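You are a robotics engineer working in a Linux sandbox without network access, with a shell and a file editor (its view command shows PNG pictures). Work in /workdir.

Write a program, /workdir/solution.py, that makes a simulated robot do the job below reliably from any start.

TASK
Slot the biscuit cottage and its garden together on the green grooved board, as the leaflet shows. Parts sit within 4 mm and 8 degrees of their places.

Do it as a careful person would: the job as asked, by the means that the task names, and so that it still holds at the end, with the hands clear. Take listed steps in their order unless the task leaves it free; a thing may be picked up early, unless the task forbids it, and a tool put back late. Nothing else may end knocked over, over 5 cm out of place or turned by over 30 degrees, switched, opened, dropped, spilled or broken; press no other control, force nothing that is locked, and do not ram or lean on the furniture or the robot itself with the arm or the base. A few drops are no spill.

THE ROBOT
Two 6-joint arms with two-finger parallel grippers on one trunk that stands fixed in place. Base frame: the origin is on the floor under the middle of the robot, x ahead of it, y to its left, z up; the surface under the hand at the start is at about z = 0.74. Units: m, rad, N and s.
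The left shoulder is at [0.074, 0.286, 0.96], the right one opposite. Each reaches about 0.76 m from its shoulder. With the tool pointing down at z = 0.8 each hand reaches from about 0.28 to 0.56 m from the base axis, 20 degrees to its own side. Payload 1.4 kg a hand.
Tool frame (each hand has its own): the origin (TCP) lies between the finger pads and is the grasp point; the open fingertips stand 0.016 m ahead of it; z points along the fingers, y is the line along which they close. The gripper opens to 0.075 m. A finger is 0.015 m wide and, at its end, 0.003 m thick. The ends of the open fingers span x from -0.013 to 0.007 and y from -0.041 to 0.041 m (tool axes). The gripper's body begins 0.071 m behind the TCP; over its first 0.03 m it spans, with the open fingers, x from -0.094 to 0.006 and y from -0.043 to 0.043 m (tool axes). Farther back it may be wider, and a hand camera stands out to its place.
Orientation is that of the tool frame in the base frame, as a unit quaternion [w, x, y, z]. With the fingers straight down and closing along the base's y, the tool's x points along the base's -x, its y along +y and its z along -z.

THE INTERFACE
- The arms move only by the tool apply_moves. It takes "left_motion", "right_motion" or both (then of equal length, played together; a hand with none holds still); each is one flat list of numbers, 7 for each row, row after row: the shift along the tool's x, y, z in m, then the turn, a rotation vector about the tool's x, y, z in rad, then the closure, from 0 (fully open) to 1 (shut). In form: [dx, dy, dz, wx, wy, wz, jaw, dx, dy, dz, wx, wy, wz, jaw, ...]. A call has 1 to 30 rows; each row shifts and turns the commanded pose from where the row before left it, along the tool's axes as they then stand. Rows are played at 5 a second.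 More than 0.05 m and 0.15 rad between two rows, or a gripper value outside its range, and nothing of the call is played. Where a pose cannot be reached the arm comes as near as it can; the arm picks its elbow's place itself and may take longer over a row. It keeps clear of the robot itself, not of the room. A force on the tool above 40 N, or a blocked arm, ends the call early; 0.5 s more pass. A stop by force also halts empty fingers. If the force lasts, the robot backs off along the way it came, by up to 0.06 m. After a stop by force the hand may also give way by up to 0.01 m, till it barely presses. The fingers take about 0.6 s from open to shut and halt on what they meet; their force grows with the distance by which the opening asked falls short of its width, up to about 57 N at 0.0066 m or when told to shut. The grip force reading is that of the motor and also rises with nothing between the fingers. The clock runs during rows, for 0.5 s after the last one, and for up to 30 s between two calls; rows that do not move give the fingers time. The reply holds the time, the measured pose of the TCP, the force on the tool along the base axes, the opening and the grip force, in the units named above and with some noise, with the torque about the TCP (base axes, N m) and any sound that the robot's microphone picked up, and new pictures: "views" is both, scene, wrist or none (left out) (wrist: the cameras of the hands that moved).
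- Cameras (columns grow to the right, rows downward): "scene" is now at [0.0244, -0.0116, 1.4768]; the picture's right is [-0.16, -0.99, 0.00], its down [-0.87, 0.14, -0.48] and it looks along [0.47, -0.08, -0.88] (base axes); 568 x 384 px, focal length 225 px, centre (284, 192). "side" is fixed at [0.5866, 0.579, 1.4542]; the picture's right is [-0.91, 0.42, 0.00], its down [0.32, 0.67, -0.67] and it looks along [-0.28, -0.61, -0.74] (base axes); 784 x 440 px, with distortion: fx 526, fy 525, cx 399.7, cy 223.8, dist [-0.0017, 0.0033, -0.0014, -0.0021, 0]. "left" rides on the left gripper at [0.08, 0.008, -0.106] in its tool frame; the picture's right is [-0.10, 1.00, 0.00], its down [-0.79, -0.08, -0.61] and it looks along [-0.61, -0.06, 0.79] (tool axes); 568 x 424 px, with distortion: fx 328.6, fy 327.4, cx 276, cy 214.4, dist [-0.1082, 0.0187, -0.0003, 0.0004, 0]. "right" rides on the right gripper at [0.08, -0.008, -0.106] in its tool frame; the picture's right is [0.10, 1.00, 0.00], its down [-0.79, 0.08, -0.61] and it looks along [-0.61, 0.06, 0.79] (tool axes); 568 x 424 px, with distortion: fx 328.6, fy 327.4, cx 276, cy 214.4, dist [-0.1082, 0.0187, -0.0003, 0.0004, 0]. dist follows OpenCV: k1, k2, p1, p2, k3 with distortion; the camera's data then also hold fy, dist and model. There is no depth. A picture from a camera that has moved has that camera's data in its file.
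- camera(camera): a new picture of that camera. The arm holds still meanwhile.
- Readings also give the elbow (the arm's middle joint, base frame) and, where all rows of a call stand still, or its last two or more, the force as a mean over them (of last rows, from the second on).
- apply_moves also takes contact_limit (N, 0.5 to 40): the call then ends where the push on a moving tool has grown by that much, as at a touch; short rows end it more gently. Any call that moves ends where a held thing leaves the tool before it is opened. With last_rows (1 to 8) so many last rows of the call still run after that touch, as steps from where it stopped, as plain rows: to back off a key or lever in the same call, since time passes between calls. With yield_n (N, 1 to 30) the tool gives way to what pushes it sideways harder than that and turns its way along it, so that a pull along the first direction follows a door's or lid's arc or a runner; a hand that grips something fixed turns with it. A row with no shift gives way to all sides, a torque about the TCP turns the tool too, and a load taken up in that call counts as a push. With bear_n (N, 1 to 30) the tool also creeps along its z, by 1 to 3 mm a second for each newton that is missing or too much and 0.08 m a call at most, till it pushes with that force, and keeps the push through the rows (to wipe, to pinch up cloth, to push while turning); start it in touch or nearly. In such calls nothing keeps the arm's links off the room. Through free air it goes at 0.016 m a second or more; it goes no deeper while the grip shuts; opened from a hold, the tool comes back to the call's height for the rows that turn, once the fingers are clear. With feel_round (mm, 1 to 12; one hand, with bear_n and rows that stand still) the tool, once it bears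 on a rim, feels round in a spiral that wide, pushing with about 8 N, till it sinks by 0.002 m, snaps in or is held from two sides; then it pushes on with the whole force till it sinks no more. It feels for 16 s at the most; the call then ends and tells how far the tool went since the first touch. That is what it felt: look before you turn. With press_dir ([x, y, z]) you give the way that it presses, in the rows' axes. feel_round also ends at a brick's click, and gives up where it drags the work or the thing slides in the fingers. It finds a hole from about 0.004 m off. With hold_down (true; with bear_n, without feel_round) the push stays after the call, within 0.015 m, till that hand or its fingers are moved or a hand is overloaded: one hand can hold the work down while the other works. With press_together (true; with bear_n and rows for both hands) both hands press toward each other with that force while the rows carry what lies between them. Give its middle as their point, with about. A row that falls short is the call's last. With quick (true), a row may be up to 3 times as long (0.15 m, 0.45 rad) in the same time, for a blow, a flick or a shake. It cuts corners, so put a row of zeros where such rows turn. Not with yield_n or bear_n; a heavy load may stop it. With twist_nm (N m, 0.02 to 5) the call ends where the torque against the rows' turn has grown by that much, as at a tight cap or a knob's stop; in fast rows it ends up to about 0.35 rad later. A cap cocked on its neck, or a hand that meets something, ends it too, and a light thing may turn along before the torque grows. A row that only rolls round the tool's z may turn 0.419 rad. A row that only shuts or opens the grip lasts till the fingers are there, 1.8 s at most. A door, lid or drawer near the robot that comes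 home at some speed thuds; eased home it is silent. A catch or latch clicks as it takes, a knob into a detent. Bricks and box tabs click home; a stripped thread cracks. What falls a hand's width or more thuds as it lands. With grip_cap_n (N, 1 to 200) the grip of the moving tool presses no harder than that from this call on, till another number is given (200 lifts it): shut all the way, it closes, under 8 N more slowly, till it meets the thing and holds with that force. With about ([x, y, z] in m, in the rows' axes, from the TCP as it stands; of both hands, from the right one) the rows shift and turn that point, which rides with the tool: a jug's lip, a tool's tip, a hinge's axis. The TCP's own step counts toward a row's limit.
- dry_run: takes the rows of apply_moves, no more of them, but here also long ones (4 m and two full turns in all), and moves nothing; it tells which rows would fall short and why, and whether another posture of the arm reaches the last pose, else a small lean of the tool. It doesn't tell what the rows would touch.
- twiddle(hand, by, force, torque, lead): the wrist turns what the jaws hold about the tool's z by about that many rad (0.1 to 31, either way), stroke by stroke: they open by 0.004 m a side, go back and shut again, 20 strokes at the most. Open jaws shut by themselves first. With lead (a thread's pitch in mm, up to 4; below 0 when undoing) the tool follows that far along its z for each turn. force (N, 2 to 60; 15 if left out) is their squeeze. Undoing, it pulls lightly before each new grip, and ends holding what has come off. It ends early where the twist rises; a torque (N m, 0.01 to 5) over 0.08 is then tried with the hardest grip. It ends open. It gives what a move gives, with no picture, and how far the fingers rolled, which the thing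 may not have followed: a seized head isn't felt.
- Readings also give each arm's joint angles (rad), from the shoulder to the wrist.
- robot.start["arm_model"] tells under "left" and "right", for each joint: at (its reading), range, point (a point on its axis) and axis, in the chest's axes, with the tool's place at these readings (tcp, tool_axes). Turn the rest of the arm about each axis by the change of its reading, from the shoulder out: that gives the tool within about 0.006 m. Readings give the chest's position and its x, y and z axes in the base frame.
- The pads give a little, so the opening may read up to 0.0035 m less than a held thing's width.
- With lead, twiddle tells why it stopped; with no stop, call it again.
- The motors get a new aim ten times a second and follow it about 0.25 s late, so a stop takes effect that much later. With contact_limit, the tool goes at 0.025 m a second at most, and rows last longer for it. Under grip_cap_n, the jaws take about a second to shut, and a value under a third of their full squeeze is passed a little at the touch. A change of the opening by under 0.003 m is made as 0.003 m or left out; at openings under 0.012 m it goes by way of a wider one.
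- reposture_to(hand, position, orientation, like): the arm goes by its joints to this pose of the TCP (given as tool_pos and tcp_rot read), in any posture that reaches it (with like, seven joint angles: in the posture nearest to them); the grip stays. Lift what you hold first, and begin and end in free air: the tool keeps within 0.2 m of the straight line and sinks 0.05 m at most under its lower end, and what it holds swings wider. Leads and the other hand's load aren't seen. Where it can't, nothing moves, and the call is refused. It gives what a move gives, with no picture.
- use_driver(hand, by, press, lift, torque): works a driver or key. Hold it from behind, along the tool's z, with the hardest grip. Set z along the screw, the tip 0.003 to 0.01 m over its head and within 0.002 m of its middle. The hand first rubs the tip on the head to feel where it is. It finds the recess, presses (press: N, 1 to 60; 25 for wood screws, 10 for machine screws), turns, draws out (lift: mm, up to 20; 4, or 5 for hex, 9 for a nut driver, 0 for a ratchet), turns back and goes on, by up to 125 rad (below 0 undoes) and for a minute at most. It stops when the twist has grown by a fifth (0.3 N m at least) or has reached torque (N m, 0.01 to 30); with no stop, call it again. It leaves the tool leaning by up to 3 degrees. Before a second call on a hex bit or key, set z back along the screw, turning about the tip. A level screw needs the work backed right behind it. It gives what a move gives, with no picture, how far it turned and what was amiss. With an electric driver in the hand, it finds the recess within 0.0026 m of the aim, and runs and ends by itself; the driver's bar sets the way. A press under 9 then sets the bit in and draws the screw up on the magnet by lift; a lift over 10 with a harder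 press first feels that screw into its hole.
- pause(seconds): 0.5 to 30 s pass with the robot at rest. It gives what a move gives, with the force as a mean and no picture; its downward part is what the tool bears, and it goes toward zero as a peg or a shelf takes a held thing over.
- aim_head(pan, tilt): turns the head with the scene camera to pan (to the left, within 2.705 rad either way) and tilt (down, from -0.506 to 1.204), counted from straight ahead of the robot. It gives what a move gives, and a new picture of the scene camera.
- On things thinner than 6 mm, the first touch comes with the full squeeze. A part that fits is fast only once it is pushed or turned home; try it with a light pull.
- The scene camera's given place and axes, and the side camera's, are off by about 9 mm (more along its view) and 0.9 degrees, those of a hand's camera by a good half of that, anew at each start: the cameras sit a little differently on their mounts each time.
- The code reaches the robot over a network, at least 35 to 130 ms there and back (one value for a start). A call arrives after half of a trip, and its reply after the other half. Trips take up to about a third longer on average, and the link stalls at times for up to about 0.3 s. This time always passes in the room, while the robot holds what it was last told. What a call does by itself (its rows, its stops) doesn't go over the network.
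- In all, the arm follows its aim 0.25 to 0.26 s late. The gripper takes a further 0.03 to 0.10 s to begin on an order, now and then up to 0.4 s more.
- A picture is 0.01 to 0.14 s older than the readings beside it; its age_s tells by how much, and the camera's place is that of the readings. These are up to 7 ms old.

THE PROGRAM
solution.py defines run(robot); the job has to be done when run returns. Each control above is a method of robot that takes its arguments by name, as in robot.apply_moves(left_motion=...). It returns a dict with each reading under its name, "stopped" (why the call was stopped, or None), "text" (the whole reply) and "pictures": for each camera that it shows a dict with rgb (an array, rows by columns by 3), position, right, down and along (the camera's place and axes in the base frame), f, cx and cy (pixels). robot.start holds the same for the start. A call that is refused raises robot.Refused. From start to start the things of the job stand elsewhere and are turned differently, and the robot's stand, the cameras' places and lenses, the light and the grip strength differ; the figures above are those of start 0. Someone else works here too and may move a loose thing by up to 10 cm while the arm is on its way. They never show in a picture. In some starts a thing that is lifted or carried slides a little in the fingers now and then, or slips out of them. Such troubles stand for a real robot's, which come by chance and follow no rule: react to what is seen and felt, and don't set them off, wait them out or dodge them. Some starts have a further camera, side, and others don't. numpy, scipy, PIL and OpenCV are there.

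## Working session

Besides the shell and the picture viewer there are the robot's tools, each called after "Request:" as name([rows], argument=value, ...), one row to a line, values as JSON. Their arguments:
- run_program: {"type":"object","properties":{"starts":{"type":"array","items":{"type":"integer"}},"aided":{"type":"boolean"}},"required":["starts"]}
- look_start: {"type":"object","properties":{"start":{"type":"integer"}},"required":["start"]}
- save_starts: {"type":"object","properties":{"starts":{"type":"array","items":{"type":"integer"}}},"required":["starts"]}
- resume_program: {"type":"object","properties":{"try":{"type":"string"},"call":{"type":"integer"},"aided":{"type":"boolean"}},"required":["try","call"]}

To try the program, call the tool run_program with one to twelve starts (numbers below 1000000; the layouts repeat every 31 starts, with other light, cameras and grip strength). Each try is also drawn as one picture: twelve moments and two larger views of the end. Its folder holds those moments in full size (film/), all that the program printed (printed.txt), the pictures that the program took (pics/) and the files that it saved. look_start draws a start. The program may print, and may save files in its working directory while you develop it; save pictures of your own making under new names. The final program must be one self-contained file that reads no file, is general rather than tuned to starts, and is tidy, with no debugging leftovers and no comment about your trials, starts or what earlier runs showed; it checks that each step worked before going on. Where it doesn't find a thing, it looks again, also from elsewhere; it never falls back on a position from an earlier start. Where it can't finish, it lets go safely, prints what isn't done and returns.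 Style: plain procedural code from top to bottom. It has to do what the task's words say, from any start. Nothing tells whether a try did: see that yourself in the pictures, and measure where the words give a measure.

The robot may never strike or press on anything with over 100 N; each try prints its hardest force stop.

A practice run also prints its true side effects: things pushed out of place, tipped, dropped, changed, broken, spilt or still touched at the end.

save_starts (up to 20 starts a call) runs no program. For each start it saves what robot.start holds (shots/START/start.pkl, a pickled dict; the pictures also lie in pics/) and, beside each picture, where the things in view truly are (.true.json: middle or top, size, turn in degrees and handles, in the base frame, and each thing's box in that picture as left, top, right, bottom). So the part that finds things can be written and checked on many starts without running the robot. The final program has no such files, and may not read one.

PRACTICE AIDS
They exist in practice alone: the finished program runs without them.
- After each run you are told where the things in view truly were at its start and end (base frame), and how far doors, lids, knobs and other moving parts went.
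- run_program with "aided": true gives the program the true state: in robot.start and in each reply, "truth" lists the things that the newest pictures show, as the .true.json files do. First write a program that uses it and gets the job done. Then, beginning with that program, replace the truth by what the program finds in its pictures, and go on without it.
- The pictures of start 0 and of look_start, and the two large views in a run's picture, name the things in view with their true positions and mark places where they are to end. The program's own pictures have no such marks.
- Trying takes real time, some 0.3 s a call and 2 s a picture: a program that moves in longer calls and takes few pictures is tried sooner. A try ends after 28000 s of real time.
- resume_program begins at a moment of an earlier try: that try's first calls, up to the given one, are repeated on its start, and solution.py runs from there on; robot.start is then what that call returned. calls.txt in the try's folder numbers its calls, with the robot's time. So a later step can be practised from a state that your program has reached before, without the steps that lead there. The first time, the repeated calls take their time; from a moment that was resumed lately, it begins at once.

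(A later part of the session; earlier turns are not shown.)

```bash
cd /workdir && wc -l src/*.py && cat sol_dev.py && cat sol_drop.py
```

```text
    59 src/a_head.py
   152 src/b_solids.py
    73 src/c_shapes.py
    84 src/d_arm.py
   169 src/e_vision.py
   201 src/f_world.py
   289 src/g_plan.py
   176 src/h_move.py
   280 src/i_look.py
   412 src/j_job.py
    95 src/k_run.py
  1990 total
import sys; sys.path.insert(0,'/workdir')
import devrun,core
def run(robot): devrun.main(robot,core.run)
import sys; sys.path.insert(0,'/workdir')
import devrun,core
from core import *
def run(robot):
    rng=np.random.default_rng(int(abs(robot.start['left_tool_pos'][0]+robot.start['right_tool_pos'][1])*1e5))
    todo=[str(rng.choice(['cleft tree','wall','gable','roof','toadstool','frog','gate','fence','fence','pointed tree']))]
    play0=core.play
    def play(w,h,aims,step=.03,**k):
        held=children(w,h)
        if held and step==0.048 and w['things'][held[0]]['kind'] in todo and len(aims)>4:
            todo.remove(w['things'][held[0]]['kind']);play0(w,h,aims[:int(len(aims)*rng.uniform(.25,.9))+1],step)
            devrun.say('DROP',held,devrun.f(pose_of(w,held[0])[:3,3],n=0));set_opening(w,h,w['reading'][h+'_grip_width']+.006);play0(w,h,[],grip_cap_n=200);play0(w,h,[w['aim'][h]]*3)
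            w['reading'][h+'_grip_width']=0.0
            return False
        return play0(w,h,aims,step,**k)
    core.play=play
    devrun.main(robot,core.run)
```

```bash
cd /workdir && cat src/k_run.py
```

```text
# ---------------------------------------------------------------- the job

def open_work(world, kind):
    """The places of this kind that are not yet filled, and the parts that are not yet in a place."""
    places, names = [], [name for name, thing in world["things"].items() if thing["kind"] == kind]
    for place in PLACES[kind]:
        there = [name for name in names if world["things"][name]["parent"] == "board" and in_place(world, name, place)]
        if there:
            names.remove(there[0])
        else:
            places.append(place)
    return places, names


def has_fallen(world, name):
    """Whether a loose part lies on its side or on top of something."""
    pose = pose_of(world, name)
    return world["things"][name]["parent"] is None and (pose[2, 2] < np.cos(3 * DEG) or pose[2, 3] > TABLE_Z + 3 * MM)


def build(world, kind):
    """Fills the places of one kind of part, the hardest first, but a fallen part before all; True once all are filled."""
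    world["failed"] = []
    for _ in range(2 * len(PLACES[kind]) + 10):
        places, names = open_work(world, kind)
        if not places or any(children(world, hand) for hand in HANDS) or any(missing(world, name) for name in ["board", *names]):
            break
        fallen = [name for name in names if has_fallen(world, name)]
        plans = [plan_route(world, kind, fallen[:1] or names, place) for place in places]
        costs = [plan["cost"] if plan else np.inf for plan in plans]
        if max(costs) > AWKWARD and not fallen and ease_reach(world, kind, names, places[np.argmax(costs)]):
            continue
        plan = (min if fallen else max)(filter(None, plans), key=lambda plan: plan["cost"], default=None)
        if plan is None:
            break
        if not (take(world, plan) and deliver(world, plan)):
            world["failed"].append(plan)
    return not open_work(world, kind)[0]


def review(world):
    """Looks the work over from both sides, and searches for any part that is plainly no longer where it was set."""
    shares = {name: [] for name in children(world, "board")}
    for hand in HANDS:
        if watch(world, hand, showing(world, "board"), (0.22, 0.3), (40, 70)):
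            view = look(world, hand)
            if fits(track(world, view, "board", NUDGED)):
                for name, seen in shares.items():
                    seen += [share for share in [track(world, view, name, UNSETTLED)] if share is not None]
        park(world, hand)
    for name, seen in shares.items():
        if world["things"][name]["kind"] not in COVERED and not fits(max(seen, default=None)):
            inspect(world, name) or seek(world, name)


def clear_hands(world):
    """Puts down on the table whatever a hand still holds, and draws both hands back."""
    for hand in HANDS:
        for name in children(world, hand):
            for y in sorted(np.arange(-0.3, 0.31, 0.05), key=lambda y: abs(y - pose_of(world, hand)[1, 3])):
                skin = skin_of(bodies_of(world, [name]))
                goal = shift(*(0.3, y) - skin[:, :2].mean(0), TABLE_Z + 2 * MM - skin[:, 2].min()) @ pose_of(world, hand)
                joints = joints_for(shoulder_of(world, hand), goal)
                room = arm_gap(world, surroundings(world, [name]), hand, joints, FULL_OPENING)
                if room > 2 * MM and strain(world, hand, goal) < np.inf and travel(world, hand, joints):
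                    break
            world["things"][name].update(parent=None, local=pose_of(world, name))
            set_opening(world, hand, FULL_OPENING)
            play(world, hand, [])
    for hand in HANDS:
        park(world, hand)


def assemble(world):
    """Follows the leaflet step by step, then looks the work over and mends what has come out of place."""
    if not survey(world):
        print("Not done: the board or some of the kit was not found.")
    elif all(build(world, kind) for kind in ORDER):
        return_board(world)
        review(world)
        for kind in ORDER:
            if kind not in COVERED:
                build(world, kind)


def run(robot):
    world = new_world(robot)
    for stage in (assemble, clear_hands):
        try:
            stage(world)
        except robot.Refused as refusal:
            print("The robot refused a call:", refusal)
    for kind in ORDER:
        if open_work(world, kind)[0]:
            print(f"Not done: {len(open_work(world, kind)[0])} x {kind} not in place.")
```

```bash
cd /workdir && cat > mk.sh <<'EOF'
#!/bin/bash
# builds the self-contained solution.py
python3 - <<'PY'
import glob
parts=[open(f).read().strip('\n') for f in sorted(glob.glob('/workdir/src/*.py'))]
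open('/workdir/solution.py','w').write('\n\n\n'.join(parts)+'\n')
PY
python3 -m pyflakes /workdir/solution.py 2>/dev/null; python3 -c "import ast;ast.parse(open('/workdir/solution.py').read())" && wc /workdir/solution.py
EOF
chmod +x mk.sh && ./mk.sh && cat src/a_head.py && cat src/g_plan.py
```

```text
  1994  13193 101262 /workdir/solution.py
"""Slots the biscuit cottage and its garden together on the grooved board."""
from functools import cache
from itertools import chain, islice, product

import cv2
import numpy as np
from scipy.spatial import ConvexHull, cKDTree
from scipy.spatial.transform import Rotation

MM = 0.001
DEG = np.pi / 180
TABLE_Z = 0.74
HANDS = ("left", "right")


# ---------------------------------------------------------------- poses (4 x 4)

def shift(x=0.0, y=0.0, z=0.0):
    pose = np.eye(4)
    pose[:3, 3] = x, y, z
    return pose


def turn(x=0.0, y=0.0, z=0.0):
    pose = np.eye(4)
    pose[:3, :3] = cv2.Rodrigues(np.array([x, y, z], float))[0]
    return pose


def from_six(six):
    return shift(*six[:3]) @ turn(*six[3:])


def to_six(pose):
    return np.r_[pose[:3, 3], Rotation.from_matrix(pose[:3, :3]).as_rotvec()]


def inv(pose):
    back = np.eye(4)
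    back[:3, :3] = pose[:3, :3].T
    back[:3, 3] = -pose[:3, :3].T @ pose[:3, 3]
    return back


def carry(pose, points):
    return points @ pose[:3, :3].T + pose[:3, 3]


def adjoint(pose):
    """Takes a small motion (shift, turn) from the pose's own axes to the outer ones."""
    matrix = np.kron(np.eye(2), pose[:3, :3])
    matrix[:3, 3:] = np.cross(pose[:3, 3], pose[:3, :3].T).T
    return matrix


def unit(vectors):
    return vectors / np.maximum(np.linalg.norm(vectors, axis=-1, keepdims=True), 1e-12)


# ---------------------------------------------------------------- keeping clear

ARM_PADS = np.concatenate([np.full(len(solid["skin"]), solid["pad"])
                           for body in arm_bodies(np.eye(4), np.zeros(6), 0) for solid in body["solids"]])
HAND_POINTS = len(skin_of(arm_bodies(np.eye(4), np.zeros(6), 0)[:4]))
UP = np.array([0.0, 0.0, 1.0])
FAR, ROBOT_FRONT = 0.04, 0.115
ROBOT_PLATE = np.array([(-1, -0.45, 0.797), (0.168, 0.45, 0.854)])


def other(hand):
    return HANDS[1 - HANDS.index(hand)]


def mark_room(world):
    """Boxes to keep out of: the table, the robot's plate and mast, the wall, and what may stand left of and behind the kit."""
    points = np.r_[world["corners"], skin_of(bodies_of(world, PLATES))]
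    points = points[points[:, 2] > TABLE_Z / 2]
    world["corners"] = np.array([points.min(0), points.max(0)])
    back, left = world["corners"][1, :2] + (0.015, 0.04)
    world["room"] = np.array(
        [[(-1, -1, 0), (2, 1, TABLE_Z - 0.008)], ROBOT_PLATE,
         [(-1, -0.05, 0), (0.01, 0.05, 2)], [(-1, -2, 0), (2, world["wall"] - 2 * MM, 2)],
         [(0.15, left, 0), (2, 1, TABLE_Z + 0.02)], [(pose_of(world, "house rack")[0, 3] - 0.09, left + 0.025, 0), (2, 1, 0.9)]]
        + [[(back + 0.4 * height, world["leaflet"], 0), (2, 1, TABLE_Z + height + 0.06)] for height in np.arange(0, 0.25, 0.03)])


def is_free(world, point):
    """Whether the table at this point lies outside the boxes to keep out of."""
    point = np.r_[point[:2], TABLE_Z + 0.01]
    return not ((world["room"][:, 0] < point) & (point < world["room"][:, 1])).all(1).any()


def surroundings(world, without, arms=()):
    """What a hand has to keep clear of: the room, all things but those named, and these bodies of the other arm."""
    return {"things": cKDTree(skin_of(bodies_of(world, all_but(world, without))), balanced_tree=False),
            "room": world["room"], "arm": cKDTree(skin_of(arms) if arms else [(9, 9, 9)])}


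def box_gap(points, box):
    outside = points - np.clip(points, *box)
    return np.sqrt(np.einsum("ij,ij->i", outside, outside).min())


def gap(around, points, pads):
    """The least distance of these padded points from the surroundings, up to FAR."""
    low, high, least = points.min(0) - FAR, points.max(0) + FAR, FAR
    for tree, margin in ((around["things"], 0.0), (around["arm"], 0.02)):
        limit = least + margin + pads
        near = ((points > tree.mins - limit[:, None]) & (points < tree.maxes + limit[:, None])).all(1)
        if near.any():
            away = tree.query(points[near], eps=0.1, distance_upper_bound=limit[near].max())[0]
            least = min(least, (away - pads[near]).min() - margin)
    for box in around["room"][((around["room"][:, 0] < high) & (around["room"][:, 1] > low)).all(1)]:
        least = min(least, box_gap(points, box))
    return least


def arm_gap(world, around, hand, joints, opening, held=np.zeros((0, 3)), every=1):
    """The room round the arm and round these points that its tool holds.

    The robot keeps off its own plate by its readings, so there the arm also counts as it reads."""
    arm = arm_bodies(shoulder_of(world, hand), joints, opening)
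    skin = skin_of(arm)
    room = gap(around, np.r_[skin[::every], carry(arm[2]["pose"], held)], np.r_[ARM_PADS[::every], np.zeros(len(held))])
    if box_gap(skin[::9], ROBOT_PLATE) < 2 * FAR:
        read = skin_of(arm_bodies(SHOULDER[hand], joints - joint_bias(world, hand), opening))
        room = min(room, box_gap(read, ROBOT_PLATE) - 4 * MM)
    return min(room, skin[:HAND_POINTS, 0].min() - ROBOT_FRONT)


def strain(world, hand, tool):
    """The cost of a tool pose near the arm's limits; infinite beyond them."""
    joints = joints_for(shoulder_of(world, hand), tool) - joint_bias(world, hand)
    spare = leeway(joints)
    return 6 * max(0.0, 0.16 - spare) + 2 * max(0.0, 1.0 - joints[2]) if spare > 0.04 else np.inf


# ---------------------------------------------------------------- choosing a grip

# Where the fingers may close on two edges of a biscuit: the frame of the touch, the width (mm) and the cost.
# A wall is held between its slots, a gable between its peg and the lower side of a tab.
EDGE_GRIPS = {kind: [(shift(z=z * MM), width, cost) for z, width, cost in grips] for kind, grips in {
    "wall": [(57, 60.8, 0.5)], "cleft tree": [(58, 43, 0), (36, 58, 0.1)], "pointed tree": [(58, 43, 0), (36, 58, 0.2)],
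    "toadstool": [(25, 44, 0)], "frog": [(38, 42, 0)], "gate": [(27, 44, 0), (33, 44, 0.3)],
    "fence": [(25, 68, 0), (31, 68, 0.3)]}.items()}
EDGE_GRIPS["gable"] = [(shift(z=100 * MM) @ turn(y=side * SLOPE) @ spot(side * 18.5, 0, 10.5, 0), 62, 0) for side in (-1, 1)]
FINGER_ROOM = {"wall": 2.4}
# x and z (mm) of spots where they may pinch its faces, and the cost: held so, it can swivel in the fingers.
FACE_GRIPS = {
    "wall": [(0, 50, 1.0), (18, 50, 1.1), (47, 48, 1.6)], "gable": [(0, 86, 1.0), (22, 76, 1.2), (45, 55, 1.7)],
    "cleft tree": [(11, 58, 1.0), (19, 42, 1.2)], "pointed tree": [(17, 47, 1.2), (22, 32, 1.4)],
    "toadstool": [(0, 39, 1.0)], "frog": [(0, 42, 1.0)], "gate": [(0, 37, 1.0)], "fence": [(0, 30, 1.0), (17, 30, 1.2)],
}
# How far above its place (mm) a part first meets what takes it.
ENTRY = {"gable": 60, "pointed tree": 72, "roof": 13, "gumdrop": 10}
HOVER = 9 * MM
DETOUR = 1.5


def grip_at(tool, width, cost, spare=40, askew=0.0):
    """A grip: the tool's pose in the part's frame, the width held, the room for a finger, how far off level it closes."""
    return {"tool": tool, "width": width * MM, "cost": cost, "spare": spare * MM, "askew": askew}


def grips_for(kind):
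    """The ways to hold a part. A gumdrop by the wall or far away can only be pinched askew, to fetch it."""
    grips = []
    for lean in np.arange(-70, 71, 7) * DEG:
        tool, cost, dip = turn(y=lean) @ DOWN, 0.8 * lean ** 2, abs(np.sin(lean))
        for touch, width, extra in EDGE_GRIPS.get(kind, []):
            grips.append(grip_at(touch @ spot(0, 0, 3 * dip * (kind == "gable"), 90) @ tool @ shift(z=-6 * MM),
                                 width, cost + extra, FINGER_ROOM.get(kind, 40)))
        for x, z, extra in FACE_GRIPS.get(kind, []):
            grips += [grip_at(spot(side * x, 0, z, 0) @ tool, 8, cost + extra) for side in (-1, 1)[not x:]]
        if kind == "roof" and abs(lean) < 50 * DEG:
            grips += [grip_at(spot(x, 0, 0.5 + z + 6.5 * dip, 0) @ tool @ shift(z=-FINGERTIP), 58, 2 * cost + abs(x) / 40 + z)
                      for x, z in ((-14, 0), (0, 0), (14, 0), (0, 2))]
        if kind == "gumdrop" and -57 * DEG < lean < 36 * DEG:
            grips.append(grip_at(shift(z=9.5 * MM) @ tool @ shift(z=(7 - 4 * dip) * MM - FINGERTIP), 24, cost, 6))
            for askew in np.array([-17, -9, 9, 17]) * DEG:
                height = 18.5 * abs(np.sin(askew)) + (4 - dip) * np.cos(lean) + 6.5 * dip
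                grips.append(grip_at(shift(z=height * MM) @ turn(x=askew) @ tool @ shift(z=(4 - dip) * MM - FINGERTIP),
                                     24, cost + 14 * askew ** 2, 3.5, askew))
    part, palm = cKDTree(SKINS[kind]), skin_of([{"pose": np.eye(4), "solids": PALM + HAND_CAMERA}])
    return [grip for grip in grips if part.query(carry(grip["tool"], palm))[0].min() > 10 * MM]


def corner_grips(kind):
    """The ways to hold a biscuit that has fallen flat: its edges leave room only for the fingertips' corners."""
    return [grip_at(touch @ spot(0, -2 * side, 0, 90) @ turn(y=side * lean) @ DOWN
                    @ shift(x=-6.5 * MM * side * min(4 * np.cos(lean), 1), z=-FINGERTIP),
                    width, 1 + extra, FINGER_ROOM.get(kind, 40))
            for touch, width, extra in EDGE_GRIPS.get(kind, []) for side in (-1, 1)
            for lean in np.r_[34:77:7, 90, 104, 118] * DEG]


GRIPS = {kind: grips_for(kind) for kind in ORDER}


def likenesses(kind):
    """The turns that leave a part looking the same."""
    count = 24 if kind == "gumdrop" else 2
    return [turn(z=2 * np.pi * i / count) for i in range(count)]


def opening_for(grip, spare):
    """The fingers' opening with this much to spare on either side, as far as there is room for it."""
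    return min(grip["width"] + 2 * min(spare, grip["spare"]), FULL_OPENING)


def way_out(pose):
    """The direction in which a part leaves the seat that it has in this pose."""
    return pose[:3, 2] if pose[2, 2] > 0.7 else UP


def seat_at(parent, local, entry, cost=0.0, tilt=np.eye(4), name=None):
    """A seat that a part meets entry above it; it is let go there, displaced by tilt."""
    return {"parent": parent, "local": local, "entry": entry, "cost": cost, "tilt": tilt, "name": name}


def seats_for(kind, place):
    """Where the hand needs it, a roof is hooked over its tabs too flat, or a foot set in its groove askew."""
    if kind == "roof":
        hinge = shift(y=29 * MM)
        tilts = [(8 * angle, hinge @ turn(x=-angle) @ inv(hinge)) for angle in np.array([0, 5, 9, 13, 17]) * DEG]
    else:
        angles = (0,) if kind in ENTRY else (0, -4, 4, -7, 7)
        tilts = [(abs(angle) / 4, shift(z=abs(angle) * MM / 4) @ turn(x=angle * DEG)) for angle in angles]
    return [seat_at("board", place, ENTRY.get(kind, RAIL) * MM, cost, tilt) for cost, tilt in tilts]


def stations(world, hand, grip, kind, seats):
    """Each way in which the hand reaches one of these seats with this grip, cheapest first."""
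    found, tips = [], np.array(box_corners((-6 * MM, 6 * MM), (-grip["width"] / 2, grip["width"] / 2), [FINGERTIP]))
    for seat in seats:
        pose = pose_of(world, seat["parent"]) @ seat["local"]
        for likeness in () if grip["askew"] and seat["parent"] else likenesses(kind):
            low = pose @ seat["tilt"] @ likeness @ grip["tool"]
            high = shift(*way_out(pose) * (seat["entry"] + HOVER)) @ low
            cost = strain(world, hand, low) if carry(low, tips)[:, 2].min() > TABLE_Z - MM else np.inf
            cost = max(cost, strain(world, hand, high)) if np.isfinite(cost) else cost
            if np.isfinite(cost):
                found.append(dict(seat, likeness=likeness, tools=(low, high), cost=cost + seat["cost"]))
    return sorted(found, key=lambda station: station["cost"])


def best_station(world, around, hand, found, opening, budget):
    """The cheapest of these stations once the room round the hand is counted in."""
    best = None
    for station in found:
        if station["cost"] >= budget:
            break
        room = min(arm_gap(world, around[station["name"]], hand, joints_for(shoulder_of(world, hand), tool), opening)
                   for tool in station["tools"])
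        cost = station["cost"] + (max(0.0, 8 * MM - room) / (5 * MM)) ** 2
        if room > 1.5 * MM and cost < budget:
            best, budget = dict(station, cost=cost), cost
    return best


def plan_move(world, kind, sources, targets):
    """The best hand and grip for taking a part from one of the sources to one of the targets; None if there is none."""
    options, fallen = [], any(seat["local"][2, 2] < 0.7 for seat in sources)
    for hand in HANDS:
        for grip in GRIPS[kind] + corner_grips(kind) * fallen:
            picks = stations(world, hand, grip, kind, sources)
            places = picks and stations(world, hand, grip, kind, targets)
            if places:
                grip = dict(grip, cost=grip["cost"] + sum(
                    failed["hand"] == hand and np.trace(inv(failed["grip"]["tool"]) @ grip["tool"]) > 3.9
                    for failed in world["failed"]))
                options.append((grip["cost"] + picks[0]["cost"] + places[0]["cost"], hand, grip, picks, places))
    around = {seat["name"]: surroundings(world, [seat["name"]]) for seat in sources}
    best = {"cost": np.inf}
    for least, hand, grip, picks, places in sorted(options, key=lambda option: option[0]):
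        if least >= best["cost"]:
            break
        budget = best["cost"] - grip["cost"]
        pick = best_station(world, around, hand, picks, opening_for(grip, 8 * MM), budget - places[0]["cost"])
        place = pick and best_station(world, {**around, None: around[pick["name"]]}, hand, places,
                                      opening_for(grip, 4 * MM), budget - pick["cost"])
        if place:
            best = {"cost": grip["cost"] + pick["cost"] + place["cost"], "hand": hand, "grip": grip,
                    "pick": pick, "place": place, "targets": targets}
    return best if "hand" in best else None


def resting_pose(kind):
    """How a thing lies on the table, about its middle."""
    return shift(z=4 * MM) @ UPRIGHT @ shift(z=-SKINS[kind][:, 2].mean()) if kind in HALF_OUTLINES else np.eye(4)


def groove_seats(kind):
    """The grooves in which a standing biscuit could wait for a second grip."""
    return [seat_at(parent, spot(x, y, top, heading), RAIL * MM)
            for parent, top, grooves in [("board", LAWN_TOP, BOARD_GROOVES),
                                         *((rack, RACK_TOP, RACK_GROOVES[rack]) for rack in RACK_GROOVES)]
            for owner, x, y, heading in grooves if GROOVE_LENGTH[owner] > GROOVE_LENGTH.get(kind, np.inf) - 4]


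def table_seats(kind, cost=0.0, headings=(0, 45, 90, 135), rest=np.eye(4)):
    return [seat_at(None, shift(x, y, TABLE_Z) @ turn(z=heading * DEG) @ rest, 0.0, cost)
            for x in (0.26, 0.32, 0.38, 0.46) for y in np.arange(-0.3, 0.31, 0.05)
            for heading in headings[:1 if kind == "gumdrop" else None]]


def vacant(world, kind, seats):
    """Those of these seats where the part would touch nothing else."""
    things = surroundings(world, [name for hand in HANDS for name in children(world, hand)])["things"]
    above_rails = SKINS[kind][SKINS[kind][:, 2] > (RAIL + 8) * MM]
    return [seat for seat in seats if things.query(carry(pose_of(world, seat["parent"]) @ seat["local"],
                                                         above_rails if seat["parent"] else SKINS[kind]))[0].min() > 7 * MM]


def seats_of(world, names):
    return [seat_at(world["things"][name]["parent"], world["things"][name]["local"], RAIL * MM, name=name) for name in names]


def plan_righting(world, kind, sources):
    """A move that stands a fallen biscuit up anywhere or else first lays it, top toward the robot, where that can be done."""
    upright = vacant(world, kind, groove_seats(kind) + table_seats(kind, 1))
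    flat = vacant(world, kind, table_seats(kind, 0, (-135, -90, -45), resting_pose(kind)))
    plan = plan_move(world, kind, sources, upright)
    for _ in range(0 if plan else 8):
        plan = plan_move(world, kind, sources, flat)
        if plan is None:
            break
        laid = plan["place"]["local"]
        if plan_move(world, kind, [seat_at(None, laid, 0.0)], upright):
            return dict(plan, targets=[seat_at(None, laid, 0.0)])
        flat, plan = [seat for seat in flat if np.abs(seat["local"] - laid).max() > 0.05], None
    return plan


def plan_route(world, kind, names, place):
    """The next move toward filling this place with one of these parts: straight there, or to a resting seat."""
    sources = seats_of(world, names)
    best = plan_move(world, kind, sources, seats_for(kind, place))
    if best is None or best["cost"] > 2 * DETOUR:
        rests = []
        for seat in vacant(world, kind, groove_seats(kind) or table_seats(kind)):
            onward = plan_move(world, kind, [seat], seats_for(kind, place))
            if onward:
                rests.append(dict(seat, cost=onward["cost"] + DETOUR))
        first = plan_move(world, kind, sources, rests)
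        if first and (best is None or first["cost"] < best["cost"]):
            best = first
    return plan_righting(world, kind, sources) if best is None and sources[0]["local"][2, 2] < 0.7 else best
```

Request:
run_program(starts=[102,103,104,105,106,107,108,109])

```text
start 102: the program ran to its end; ended at 1484 s after 882 calls; force stops 0; side effects: none; picture: runs/052_start102/film.png
truly, at the start (base frame, m): grooved board middle [0.454, 0.017, 0.747], turned 7.0 degrees; wall biscuit middle [0.543, 0.256, 0.778], turned -100.0 degrees; wall biscuit middle [0.502, 0.264, 0.778], turned -100.0 degrees; gable biscuit middle [0.626, 0.241, 0.807], turned -100.0 degrees; gable biscuit middle [0.585, 0.248, 0.807], turned -100.0 degrees; cleft tree biscuit middle [0.57, -0.34, 0.784], turned -77.0 degrees; pointed tree biscuit middle [0.594, -0.24, 0.793], turned -77.0 degrees; frog biscuit middle [0.55, -0.25, 0.775], turned -77.0 degrees; toadstool biscuit middle [0.526, -0.349, 0.772], turned -77.0 degrees; fence biscuit middle [0.482, -0.359, 0.767], turned -77.0 degrees; fence biscuit middle [0.462, -0.269, 0.767], turned -77.0 degrees; fence biscuit middle [0.438, -0.369, 0.767], turned -77.0 degrees; fence biscuit middle [0.418, -0.279, 0.767], turned -77.0 degrees; gate biscuit middle [0.506, -0.26, 0.771], turned -77.0 degrees; roof biscuit middle [0.421, 0.218, 0.744], turned -95.0 degrees; roof biscuit middle [0.318, 0.258, 0.744], turned -77.0 degrees
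truly, at the end (base frame, m): grooved board middle [0.389, -0.013, 0.747], turned 7.0 degrees; wall biscuit middle [0.376, 0.021, 0.775], turned -83.0 degrees; wall biscuit middle [0.305, 0.012, 0.775], turned -83.0 degrees; gable biscuit middle [0.335, 0.051, 0.804], turned -173.0 degrees; gable biscuit middle [0.345, -0.018, 0.804], turned -173.0 degrees; cleft tree biscuit middle [0.464, 0.051, 0.781], turned 7.0 degrees; pointed tree biscuit middle [0.464, 0.051, 0.79], turned -83.0 degrees; frog biscuit middle [0.454, -0.04, 0.772], turned 7.0 degrees; toadstool biscuit middle [0.311, -0.076, 0.769], turned 7.0 degrees; fence biscuit middle [0.329, -0.113, 0.764], turned -173.0 degrees; fence biscuit middle [0.262, -0.069, 0.764], turned 97.0 degrees; fence biscuit middle [0.472, -0.095, 0.764], turned -173.0 degrees; fence biscuit middle [0.525, -0.035, 0.764], turned -83.0 degrees; gate biscuit middle [0.4, -0.104, 0.768], turned -173.0 degrees; roof biscuit middle [0.378, 0.021, 0.825], turned -82.0 degrees; roof biscuit middle [0.303, 0.012, 0.825], turned 98.0 degrees

start 103: the program ran to its end; ended at 741 s after 417 calls; force stops 0; side effects: none; picture: runs/052_start103/film.png
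truly, at the start (base frame, m): grooved board middle [0.494, -0.01, 0.747], turned -84.0 degrees; wall biscuit middle [0.554, 0.233, 0.778], turned -88.0 degrees; wall biscuit middle [0.512, 0.231, 0.778], turned -88.0 degrees; gable biscuit middle [0.638, 0.235, 0.807], turned -88.0 degrees; gable biscuit middle [0.596, 0.234, 0.807], turned -88.0 degrees; cleft tree biscuit middle [0.465, -0.343, 0.784], turned -95.0 degrees; pointed tree biscuit middle [0.518, -0.256, 0.793], turned -95.0 degrees; frog biscuit middle [0.473, -0.252, 0.775], turned -95.0 degrees; toadstool biscuit middle [0.42, -0.339, 0.772], turned -95.0 degrees; fence biscuit middle [0.375, -0.335, 0.767], turned -95.0 degrees; fence biscuit middle [0.384, -0.243, 0.767], turned -95.0 degrees; fence biscuit middle [0.33, -0.331, 0.767], turned -95.0 degrees; fence biscuit middle [0.339, -0.239, 0.767], turned -95.0 degrees; gate biscuit middle [0.429, -0.248, 0.771], turned -95.0 degrees; roof biscuit middle [0.42, 0.29, 0.744], turned -113.0 degrees; roof biscuit middle [0.322, 0.192, 0.744], turned -90.0 degrees
truly, at the end (base frame, m): grooved board middle [0.494, -0.01, 0.747], turned -84.0 degrees; wall biscuit middle [0.521, 0.074, 0.775], turned -174.0 degrees; wall biscuit middle [0.528, 0.002, 0.775], turned -174.0 degrees; gable biscuit middle [0.49, 0.034, 0.804], turned -84.0 degrees; gable biscuit middle [0.56, 0.042, 0.804], turned -84.0 degrees; cleft tree biscuit middle [0.557, -0.086, 0.781], turned -84.0 degrees; pointed tree biscuit middle [0.558, -0.086, 0.79], turned 6.0 degrees; frog biscuit middle [0.466, -0.074, 0.772], turned -84.0 degrees; toadstool biscuit middle [0.433, 0.07, 0.769], turned -84.0 degrees; fence biscuit middle [0.375, -0.335, 0.767], turned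 -95.0 degrees; fence biscuit middle [0.383, -0.243, 0.767], turned -95.0 degrees; fence biscuit middle [0.33, -0.331, 0.767], turned -95.0 degrees; fence biscuit middle [0.339, -0.239, 0.767], turned -95.0 degrees; gate biscuit middle [0.428, -0.248, 0.771], turned -95.0 degrees; roof biscuit middle [0.521, 0.076, 0.824], turned -174.0 degrees; roof biscuit middle [0.529, 0.0, 0.824], turned -174.0 degrees
Not done: 1 x gumdrop not in place.
Not done: 1 x gate not in place.
Not done: 4 x fence not in place.

start 104: the program ran to its end; ended at 1247 s after 622 calls; force stops 0; side effects: cot sweet1 on the floor; picture: runs/052_start104/film.png
truly, at the start (base frame, m): grooved board middle [0.507, -0.049, 0.747], turned -96.0 degrees; wall biscuit middle [0.547, 0.207, 0.778], turned -84.0 degrees; wall biscuit middle [0.505, 0.203, 0.778], turned -84.0 degrees; gable biscuit middle [0.63, 0.216, 0.807], turned -84.0 degrees; gable biscuit middle [0.588, 0.212, 0.807], turned -84.0 degrees; cleft tree biscuit middle [0.538, -0.384, 0.784], turned -90.0 degrees; pointed tree biscuit middle [0.583, -0.292, 0.793], turned -90.0 degrees; frog biscuit middle [0.538, -0.292, 0.775], turned -90.0 degrees; toadstool biscuit middle [0.493, -0.384, 0.772], turned -90.0 degrees; fence biscuit middle [0.448, -0.383, 0.767], turned -90.0 degrees; fence biscuit middle [0.448, -0.291, 0.767], turned -90.0 degrees; fence biscuit middle [0.403, -0.383, 0.767], turned -90.0 degrees; fence biscuit middle [0.403, -0.291, 0.767], turned -90.0 degrees; gate biscuit middle [0.493, -0.292, 0.771], turned -90.0 degrees; roof biscuit middle [0.419, 0.197, 0.744], turned -75.0 degrees; roof biscuit middle [0.312, 0.12, 0.744], turned -78.0 degrees
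truly, at the end (base frame, m): grooved board middle [0.471, -0.046, 0.747], turned -96.0 degrees; wall biscuit middle [0.515, 0.031, 0.775], turned 174.0 degrees; wall biscuit middle [0.507, -0.041, 0.775], turned 174.0 degrees; gable biscuit middle [0.476, -0.001, 0.804], turned -96.0 degrees; gable biscuit middle [0.545, -0.009, 0.804], turned -96.0 degrees; cleft tree biscuit middle [0.517, -0.133, 0.781], turned -96.0 degrees; pointed tree biscuit middle [0.516, -0.133, 0.79], turned -6.0 degrees; frog biscuit middle [0.429, -0.104, 0.772], turned -96.0 degrees; toadstool biscuit middle [0.428, 0.044, 0.769], turned -96.0 degrees; fence biscuit middle [0.448, -0.384, 0.767], turned -90.0 degrees; fence biscuit middle [0.448, -0.292, 0.767], turned -90.0 degrees; fence biscuit middle [0.403, -0.383, 0.767], turned -90.0 degrees; fence biscuit middle [0.403, -0.291, 0.767], turned -90.0 degrees; gate biscuit middle [0.493, -0.292, 0.771], turned -90.0 degrees; roof biscuit middle [0.515, 0.033, 0.824], turned -6.0 degrees; roof biscuit middle [0.507, -0.043, 0.825], turned 174.0 degrees
Not done: 1 x gumdrop not in place.
Not done: 1 x gate not in place.
Not done: 4 x fence not in place.

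start 105: the program ran to its end; ended at 670 s after 299 calls; force stops 0; side effects: none; picture: runs/052_start105/film.png
truly, at the start (base frame, m): grooved board middle [0.383, -0.037, 0.747], turned -169.0 degrees; wall biscuit middle [0.478, 0.223, 0.778], turned -89.0 degrees; wall biscuit middle [0.436, 0.222, 0.778], turned -89.0 degrees; gable biscuit middle [0.562, 0.224, 0.807], turned -89.0 degrees; gable biscuit middle [0.52, 0.223, 0.807], turned -89.0 degrees; cleft tree biscuit middle [0.492, -0.357, 0.784], turned -85.0 degrees; pointed tree biscuit middle [0.529, -0.261, 0.793], turned -85.0 degrees; frog biscuit middle [0.484, -0.265, 0.775], turned -85.0 degrees; toadstool biscuit middle [0.448, -0.361, 0.772], turned -85.0 degrees; fence biscuit middle [0.403, -0.365, 0.767], turned -85.0 degrees; fence biscuit middle [0.394, -0.273, 0.767], turned -85.0 degrees; fence biscuit middle [0.358, -0.369, 0.767], turned -85.0 degrees; fence biscuit middle [0.35, -0.277, 0.767], turned -85.0 degrees; gate biscuit middle [0.439, -0.269, 0.771], turned -85.0 degrees; roof biscuit middle [0.359, 0.231, 0.744], turned -82.0 degrees; roof biscuit middle [0.256, 0.208, 0.744], turned -82.0 degrees
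truly, at the end (base frame, m): grooved board middle [0.383, -0.037, 0.747], turned -168.0 degrees; wall biscuit middle [0.4, -0.07, 0.775], turned -79.0 degrees; wall biscuit middle [0.47, -0.056, 0.775], turned -79.0 degrees; gable biscuit middle [0.564, 0.24, 0.807], turned -85.0 degrees; gable biscuit middle [0.428, -0.029, 0.804], turned -168.0 degrees; cleft tree biscuit middle [0.315, -0.108, 0.781], turned -168.0 degrees; pointed tree biscuit middle [0.315, -0.108, 0.79], turned -78.0 degrees; frog biscuit middle [0.484, -0.265, 0.775], turned -85.0 degrees; toadstool biscuit middle [0.448, -0.361, 0.772], turned -85.0 degrees; fence biscuit middle [0.403, -0.365, 0.767], turned -85.0 degrees; fence biscuit middle [0.394, -0.273, 0.767], turned -85.0 degrees; fence biscuit middle [0.358, -0.369, 0.767], turned -85.0 degrees; fence biscuit middle [0.35, -0.277, 0.767], turned -85.0 degrees; gate biscuit middle [0.439, -0.269, 0.771], turned -85.0 degrees; roof biscuit middle [0.359, 0.231, 0.744], turned -82.0 degrees; roof biscuit middle [0.256, 0.208, 0.744], turned -82.0 degrees
Not done: 1 x gable not in place.
Not done: 2 x roof not in place.
Not done: 1 x toadstool not in place.
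Not done: 1 x frog not in place.
Not done: 2 x gumdrop not in place.
Not done: 1 x gate not in place.
Not done: 4 x fence not in place.

start 106: the program ran to its end; ended at 1120 s after 651 calls; force stops 0; side effects: none; picture: runs/052_start106/film.png
truly, at the start (base frame, m): grooved board middle [0.46, -0.053, 0.747], turned -98.0 degrees; wall biscuit middle [0.545, 0.203, 0.778], turned -92.0 degrees; wall biscuit middle [0.503, 0.204, 0.778], turned -92.0 degrees; gable biscuit middle [0.629, 0.2, 0.807], turned -92.0 degrees; gable biscuit middle [0.587, 0.201, 0.807], turned -92.0 degrees; cleft tree biscuit middle [0.578, -0.404, 0.784], turned -80.0 degrees; pointed tree biscuit middle [0.606, -0.306, 0.793], turned -80.0 degrees; frog biscuit middle [0.562, -0.313, 0.775], turned -80.0 degrees; toadstool biscuit middle [0.533, -0.412, 0.772], turned -80.0 degrees; fence biscuit middle [0.489, -0.419, 0.767], turned -80.0 degrees; fence biscuit middle [0.473, -0.329, 0.767], turned -80.0 degrees; fence biscuit middle [0.445, -0.427, 0.767], turned -80.0 degrees; fence biscuit middle [0.429, -0.336, 0.767], turned -80.0 degrees; gate biscuit middle [0.518, -0.321, 0.771], turned -80.0 degrees; roof biscuit middle [0.42, 0.224, 0.744], turned -74.0 degrees; roof biscuit middle [0.33, 0.198, 0.744], turned -91.0 degrees
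truly, at the end (base frame, m): grooved board middle [0.46, -0.053, 0.747], turned -98.0 degrees; wall biscuit middle [0.506, 0.023, 0.775], turned 172.0 degrees; wall biscuit middle [0.496, -0.049, 0.775], turned 172.0 degrees; gable biscuit middle [0.467, -0.008, 0.804], turned -98.0 degrees; gable biscuit middle [0.536, -0.018, 0.804], turned -98.0 degrees; cleft tree biscuit middle [0.504, -0.141, 0.781], turned -98.0 degrees; pointed tree biscuit middle [0.503, -0.141, 0.79], turned -8.0 degrees; frog biscuit middle [0.417, -0.109, 0.772], turned -98.0 degrees; toadstool biscuit middle [0.419, 0.039, 0.769], turned -98.0 degrees; fence biscuit middle [0.438, 0.084, 0.764], turned -8.0 degrees; fence biscuit middle [0.359, -0.111, 0.764], turned -98.0 degrees; fence biscuit middle [0.403, -0.178, 0.764], turned -8.0 degrees; fence biscuit middle [0.378, 0.03, 0.764], turned -98.0 degrees; gate biscuit middle [0.369, -0.041, 0.768], turned -98.0 degrees; roof biscuit middle [0.507, 0.025, 0.824], turned -8.0 degrees; roof biscuit middle [0.496, -0.051, 0.825], turned 172.0 degrees

start 107: the program ran to its end; ended at 1081 s after 622 calls; force stops 0; side effects: none; picture: runs/052_start107/film.png
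truly, at the start (base frame, m): grooved board middle [0.456, -0.052, 0.747], turned -98.0 degrees; wall biscuit middle [0.519, 0.203, 0.778], turned -89.0 degrees; wall biscuit middle [0.477, 0.203, 0.778], turned -89.0 degrees; gable biscuit middle [0.603, 0.204, 0.807], turned -89.0 degrees; gable biscuit middle [0.561, 0.204, 0.807], turned -89.0 degrees; cleft tree biscuit middle [0.537, -0.375, 0.784], turned -92.0 degrees; pointed tree biscuit middle [0.584, -0.284, 0.793], turned -92.0 degrees; frog biscuit middle [0.539, -0.283, 0.775], turned -92.0 degrees; toadstool biscuit middle [0.492, -0.374, 0.772], turned -92.0 degrees; fence biscuit middle [0.447, -0.372, 0.767], turned -92.0 degrees; fence biscuit middle [0.449, -0.28, 0.767], turned -92.0 degrees; fence biscuit middle [0.402, -0.371, 0.767], turned -92.0 degrees; fence biscuit middle [0.404, -0.279, 0.767], turned -92.0 degrees; gate biscuit middle [0.494, -0.282, 0.771], turned -92.0 degrees; roof biscuit middle [0.406, 0.202, 0.744], turned -96.0 degrees; roof biscuit middle [0.307, 0.192, 0.744], turned -83.0 degrees
truly, at the end (base frame, m): grooved board middle [0.456, -0.051, 0.747], turned -98.0 degrees; wall biscuit middle [0.501, 0.024, 0.775], turned 172.0 degrees; wall biscuit middle [0.492, -0.048, 0.775], turned 172.0 degrees; gable biscuit middle [0.462, -0.007, 0.804], turned -98.0 degrees; gable biscuit middle [0.531, -0.017, 0.804], turned -98.0 degrees; cleft tree biscuit middle [0.499, -0.14, 0.781], turned -98.0 degrees; pointed tree biscuit middle [0.499, -0.139, 0.79], turned -8.0 degrees; frog biscuit middle [0.412, -0.108, 0.772], turned -98.0 degrees; toadstool biscuit middle [0.415, 0.04, 0.769], turned -97.0 degrees; fence biscuit middle [0.435, 0.085, 0.764], turned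 -8.0 degrees; fence biscuit middle [0.355, -0.11, 0.764], turned -98.0 degrees; fence biscuit middle [0.398, -0.177, 0.764], turned 172.0 degrees; fence biscuit middle [0.375, 0.033, 0.764], turned -98.0 degrees; gate biscuit middle [0.365, -0.038, 0.768], turned -98.0 degrees; roof biscuit middle [0.502, 0.026, 0.824], turned 172.0 degrees; roof biscuit middle [0.492, -0.05, 0.824], turned 172.0 degrees

start 108: the program ran to its end; ended at 1040 s after 608 calls; force stops 0; side effects: none; picture: runs/052_start108/film.png
truly, at the start (base frame, m): grooved board middle [0.37, -0.053, 0.747], turned -88.0 degrees; wall biscuit middle [0.444, 0.222, 0.778], turned -80.0 degrees; wall biscuit middle [0.402, 0.215, 0.778], turned -80.0 degrees; gable biscuit middle [0.527, 0.237, 0.807], turned -80.0 degrees; gable biscuit middle [0.485, 0.23, 0.807], turned -80.0 degrees; cleft tree biscuit middle [0.458, -0.362, 0.784], turned -86.0 degrees; pointed tree biscuit middle [0.497, -0.267, 0.793], turned -86.0 degrees; frog biscuit middle [0.452, -0.27, 0.775], turned -86.0 degrees; toadstool biscuit middle [0.414, -0.365, 0.772], turned -86.0 degrees; fence biscuit middle [0.369, -0.368, 0.767], turned -86.0 degrees; fence biscuit middle [0.363, -0.276, 0.767], turned -86.0 degrees; fence biscuit middle [0.324, -0.371, 0.767], turned -86.0 degrees; fence biscuit middle [0.318, -0.279, 0.767], turned -86.0 degrees; gate biscuit middle [0.407, -0.273, 0.771], turned -86.0 degrees; roof biscuit middle [0.316, 0.237, 0.744], turned -100.0 degrees; roof biscuit middle [0.227, 0.234, 0.744], turned -87.0 degrees
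truly, at the end (base frame, m): grooved board middle [0.37, -0.053, 0.747], turned -87.0 degrees; wall biscuit middle [0.402, 0.03, 0.775], turned -177.0 degrees; wall biscuit middle [0.405, -0.042, 0.775], turned -177.0 degrees; gable biscuit middle [0.438, -0.005, 0.804], turned -88.0 degrees; gable biscuit middle [0.368, -0.008, 0.804], turned -88.0 degrees; cleft tree biscuit middle [0.429, -0.132, 0.781], turned -87.0 degrees; pointed tree biscuit middle [0.429, -0.132, 0.79], turned 3.0 degrees; frog biscuit middle [0.338, -0.117, 0.772], turned -87.0 degrees; toadstool biscuit middle [0.315, 0.03, 0.769], turned -87.0 degrees; fence biscuit middle [0.276, 0.015, 0.764], turned -88.0 degrees; fence biscuit middle [0.337, -0.186, 0.764], turned -177.0 degrees; fence biscuit middle [0.282, -0.128, 0.764], turned -87.0 degrees; fence biscuit middle [0.325, 0.077, 0.764], turned 3.0 degrees; gate biscuit middle [0.279, -0.057, 0.768], turned 93.0 degrees; roof biscuit middle [0.405, -0.045, 0.824], turned -177.0 degrees; roof biscuit middle [0.403, 0.031, 0.824], turned -177.0 degrees

start 109: the program ran to its end; ended at 1299 s after 999 calls; force stops 0; side effects: none; picture: runs/052_start109/film.png
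truly, at the start (base frame, m): grooved board middle [0.472, 0.006, 0.747], turned -89.0 degrees; wall biscuit middle [0.545, 0.26, 0.778], turned -84.0 degrees; wall biscuit middle [0.503, 0.256, 0.778], turned -84.0 degrees; gable biscuit middle [0.629, 0.269, 0.807], turned -84.0 degrees; gable biscuit middle [0.587, 0.265, 0.807], turned -84.0 degrees; cleft tree biscuit middle [0.555, -0.314, 0.784], turned -89.0 degrees; pointed tree biscuit middle [0.599, -0.222, 0.793], turned -89.0 degrees; frog biscuit middle [0.554, -0.222, 0.775], turned -89.0 degrees; toadstool biscuit middle [0.51, -0.315, 0.772], turned -89.0 degrees; fence biscuit middle [0.465, -0.316, 0.767], turned -89.0 degrees; fence biscuit middle [0.464, -0.224, 0.767], turned -89.0 degrees; fence biscuit middle [0.42, -0.316, 0.767], turned -89.0 degrees; fence biscuit middle [0.419, -0.224, 0.767], turned -89.0 degrees; gate biscuit middle [0.509, -0.223, 0.771], turned -89.0 degrees; roof biscuit middle [0.416, 0.259, 0.744], turned -89.0 degrees; roof biscuit middle [0.318, 0.256, 0.744], turned -87.0 degrees
truly, at the end (base frame, m): grooved board middle [0.47, 0.001, 0.747], turned -88.0 degrees; wall biscuit middle [0.502, 0.083, 0.775], turned -178.0 degrees; wall biscuit middle [0.505, 0.011, 0.775], turned -178.0 degrees; gable biscuit middle [0.523, 0.262, 0.761], turned -83.0 degrees; gable biscuit middle [0.539, 0.049, 0.804], turned -88.0 degrees; cleft tree biscuit middle [0.528, -0.079, 0.781], turned -88.0 degrees; pointed tree biscuit middle [0.528, -0.079, 0.79], turned 2.0 degrees; frog biscuit middle [0.554, -0.222, 0.775], turned -89.0 degrees; toadstool biscuit middle [0.51, -0.315, 0.772], turned -89.0 degrees; fence biscuit middle [0.465, -0.316, 0.767], turned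 -89.0 degrees; fence biscuit middle [0.464, -0.224, 0.767], turned -89.0 degrees; fence biscuit middle [0.42, -0.316, 0.767], turned -89.0 degrees; fence biscuit middle [0.419, -0.224, 0.767], turned -89.0 degrees; gate biscuit middle [0.509, -0.223, 0.771], turned -89.0 degrees; roof biscuit middle [0.416, 0.259, 0.744], turned -89.0 degrees; roof biscuit middle [0.318, 0.256, 0.744], turned -87.0 degrees
Not done: 1 x gable not in place.
Not done: 2 x roof not in place.
Not done: 1 x toadstool not in place.
Not done: 1 x frog not in place.
Not done: 2 x gumdrop not in place.
Not done: 1 x gate not in place.
Not done: 4 x fence not in place.
```

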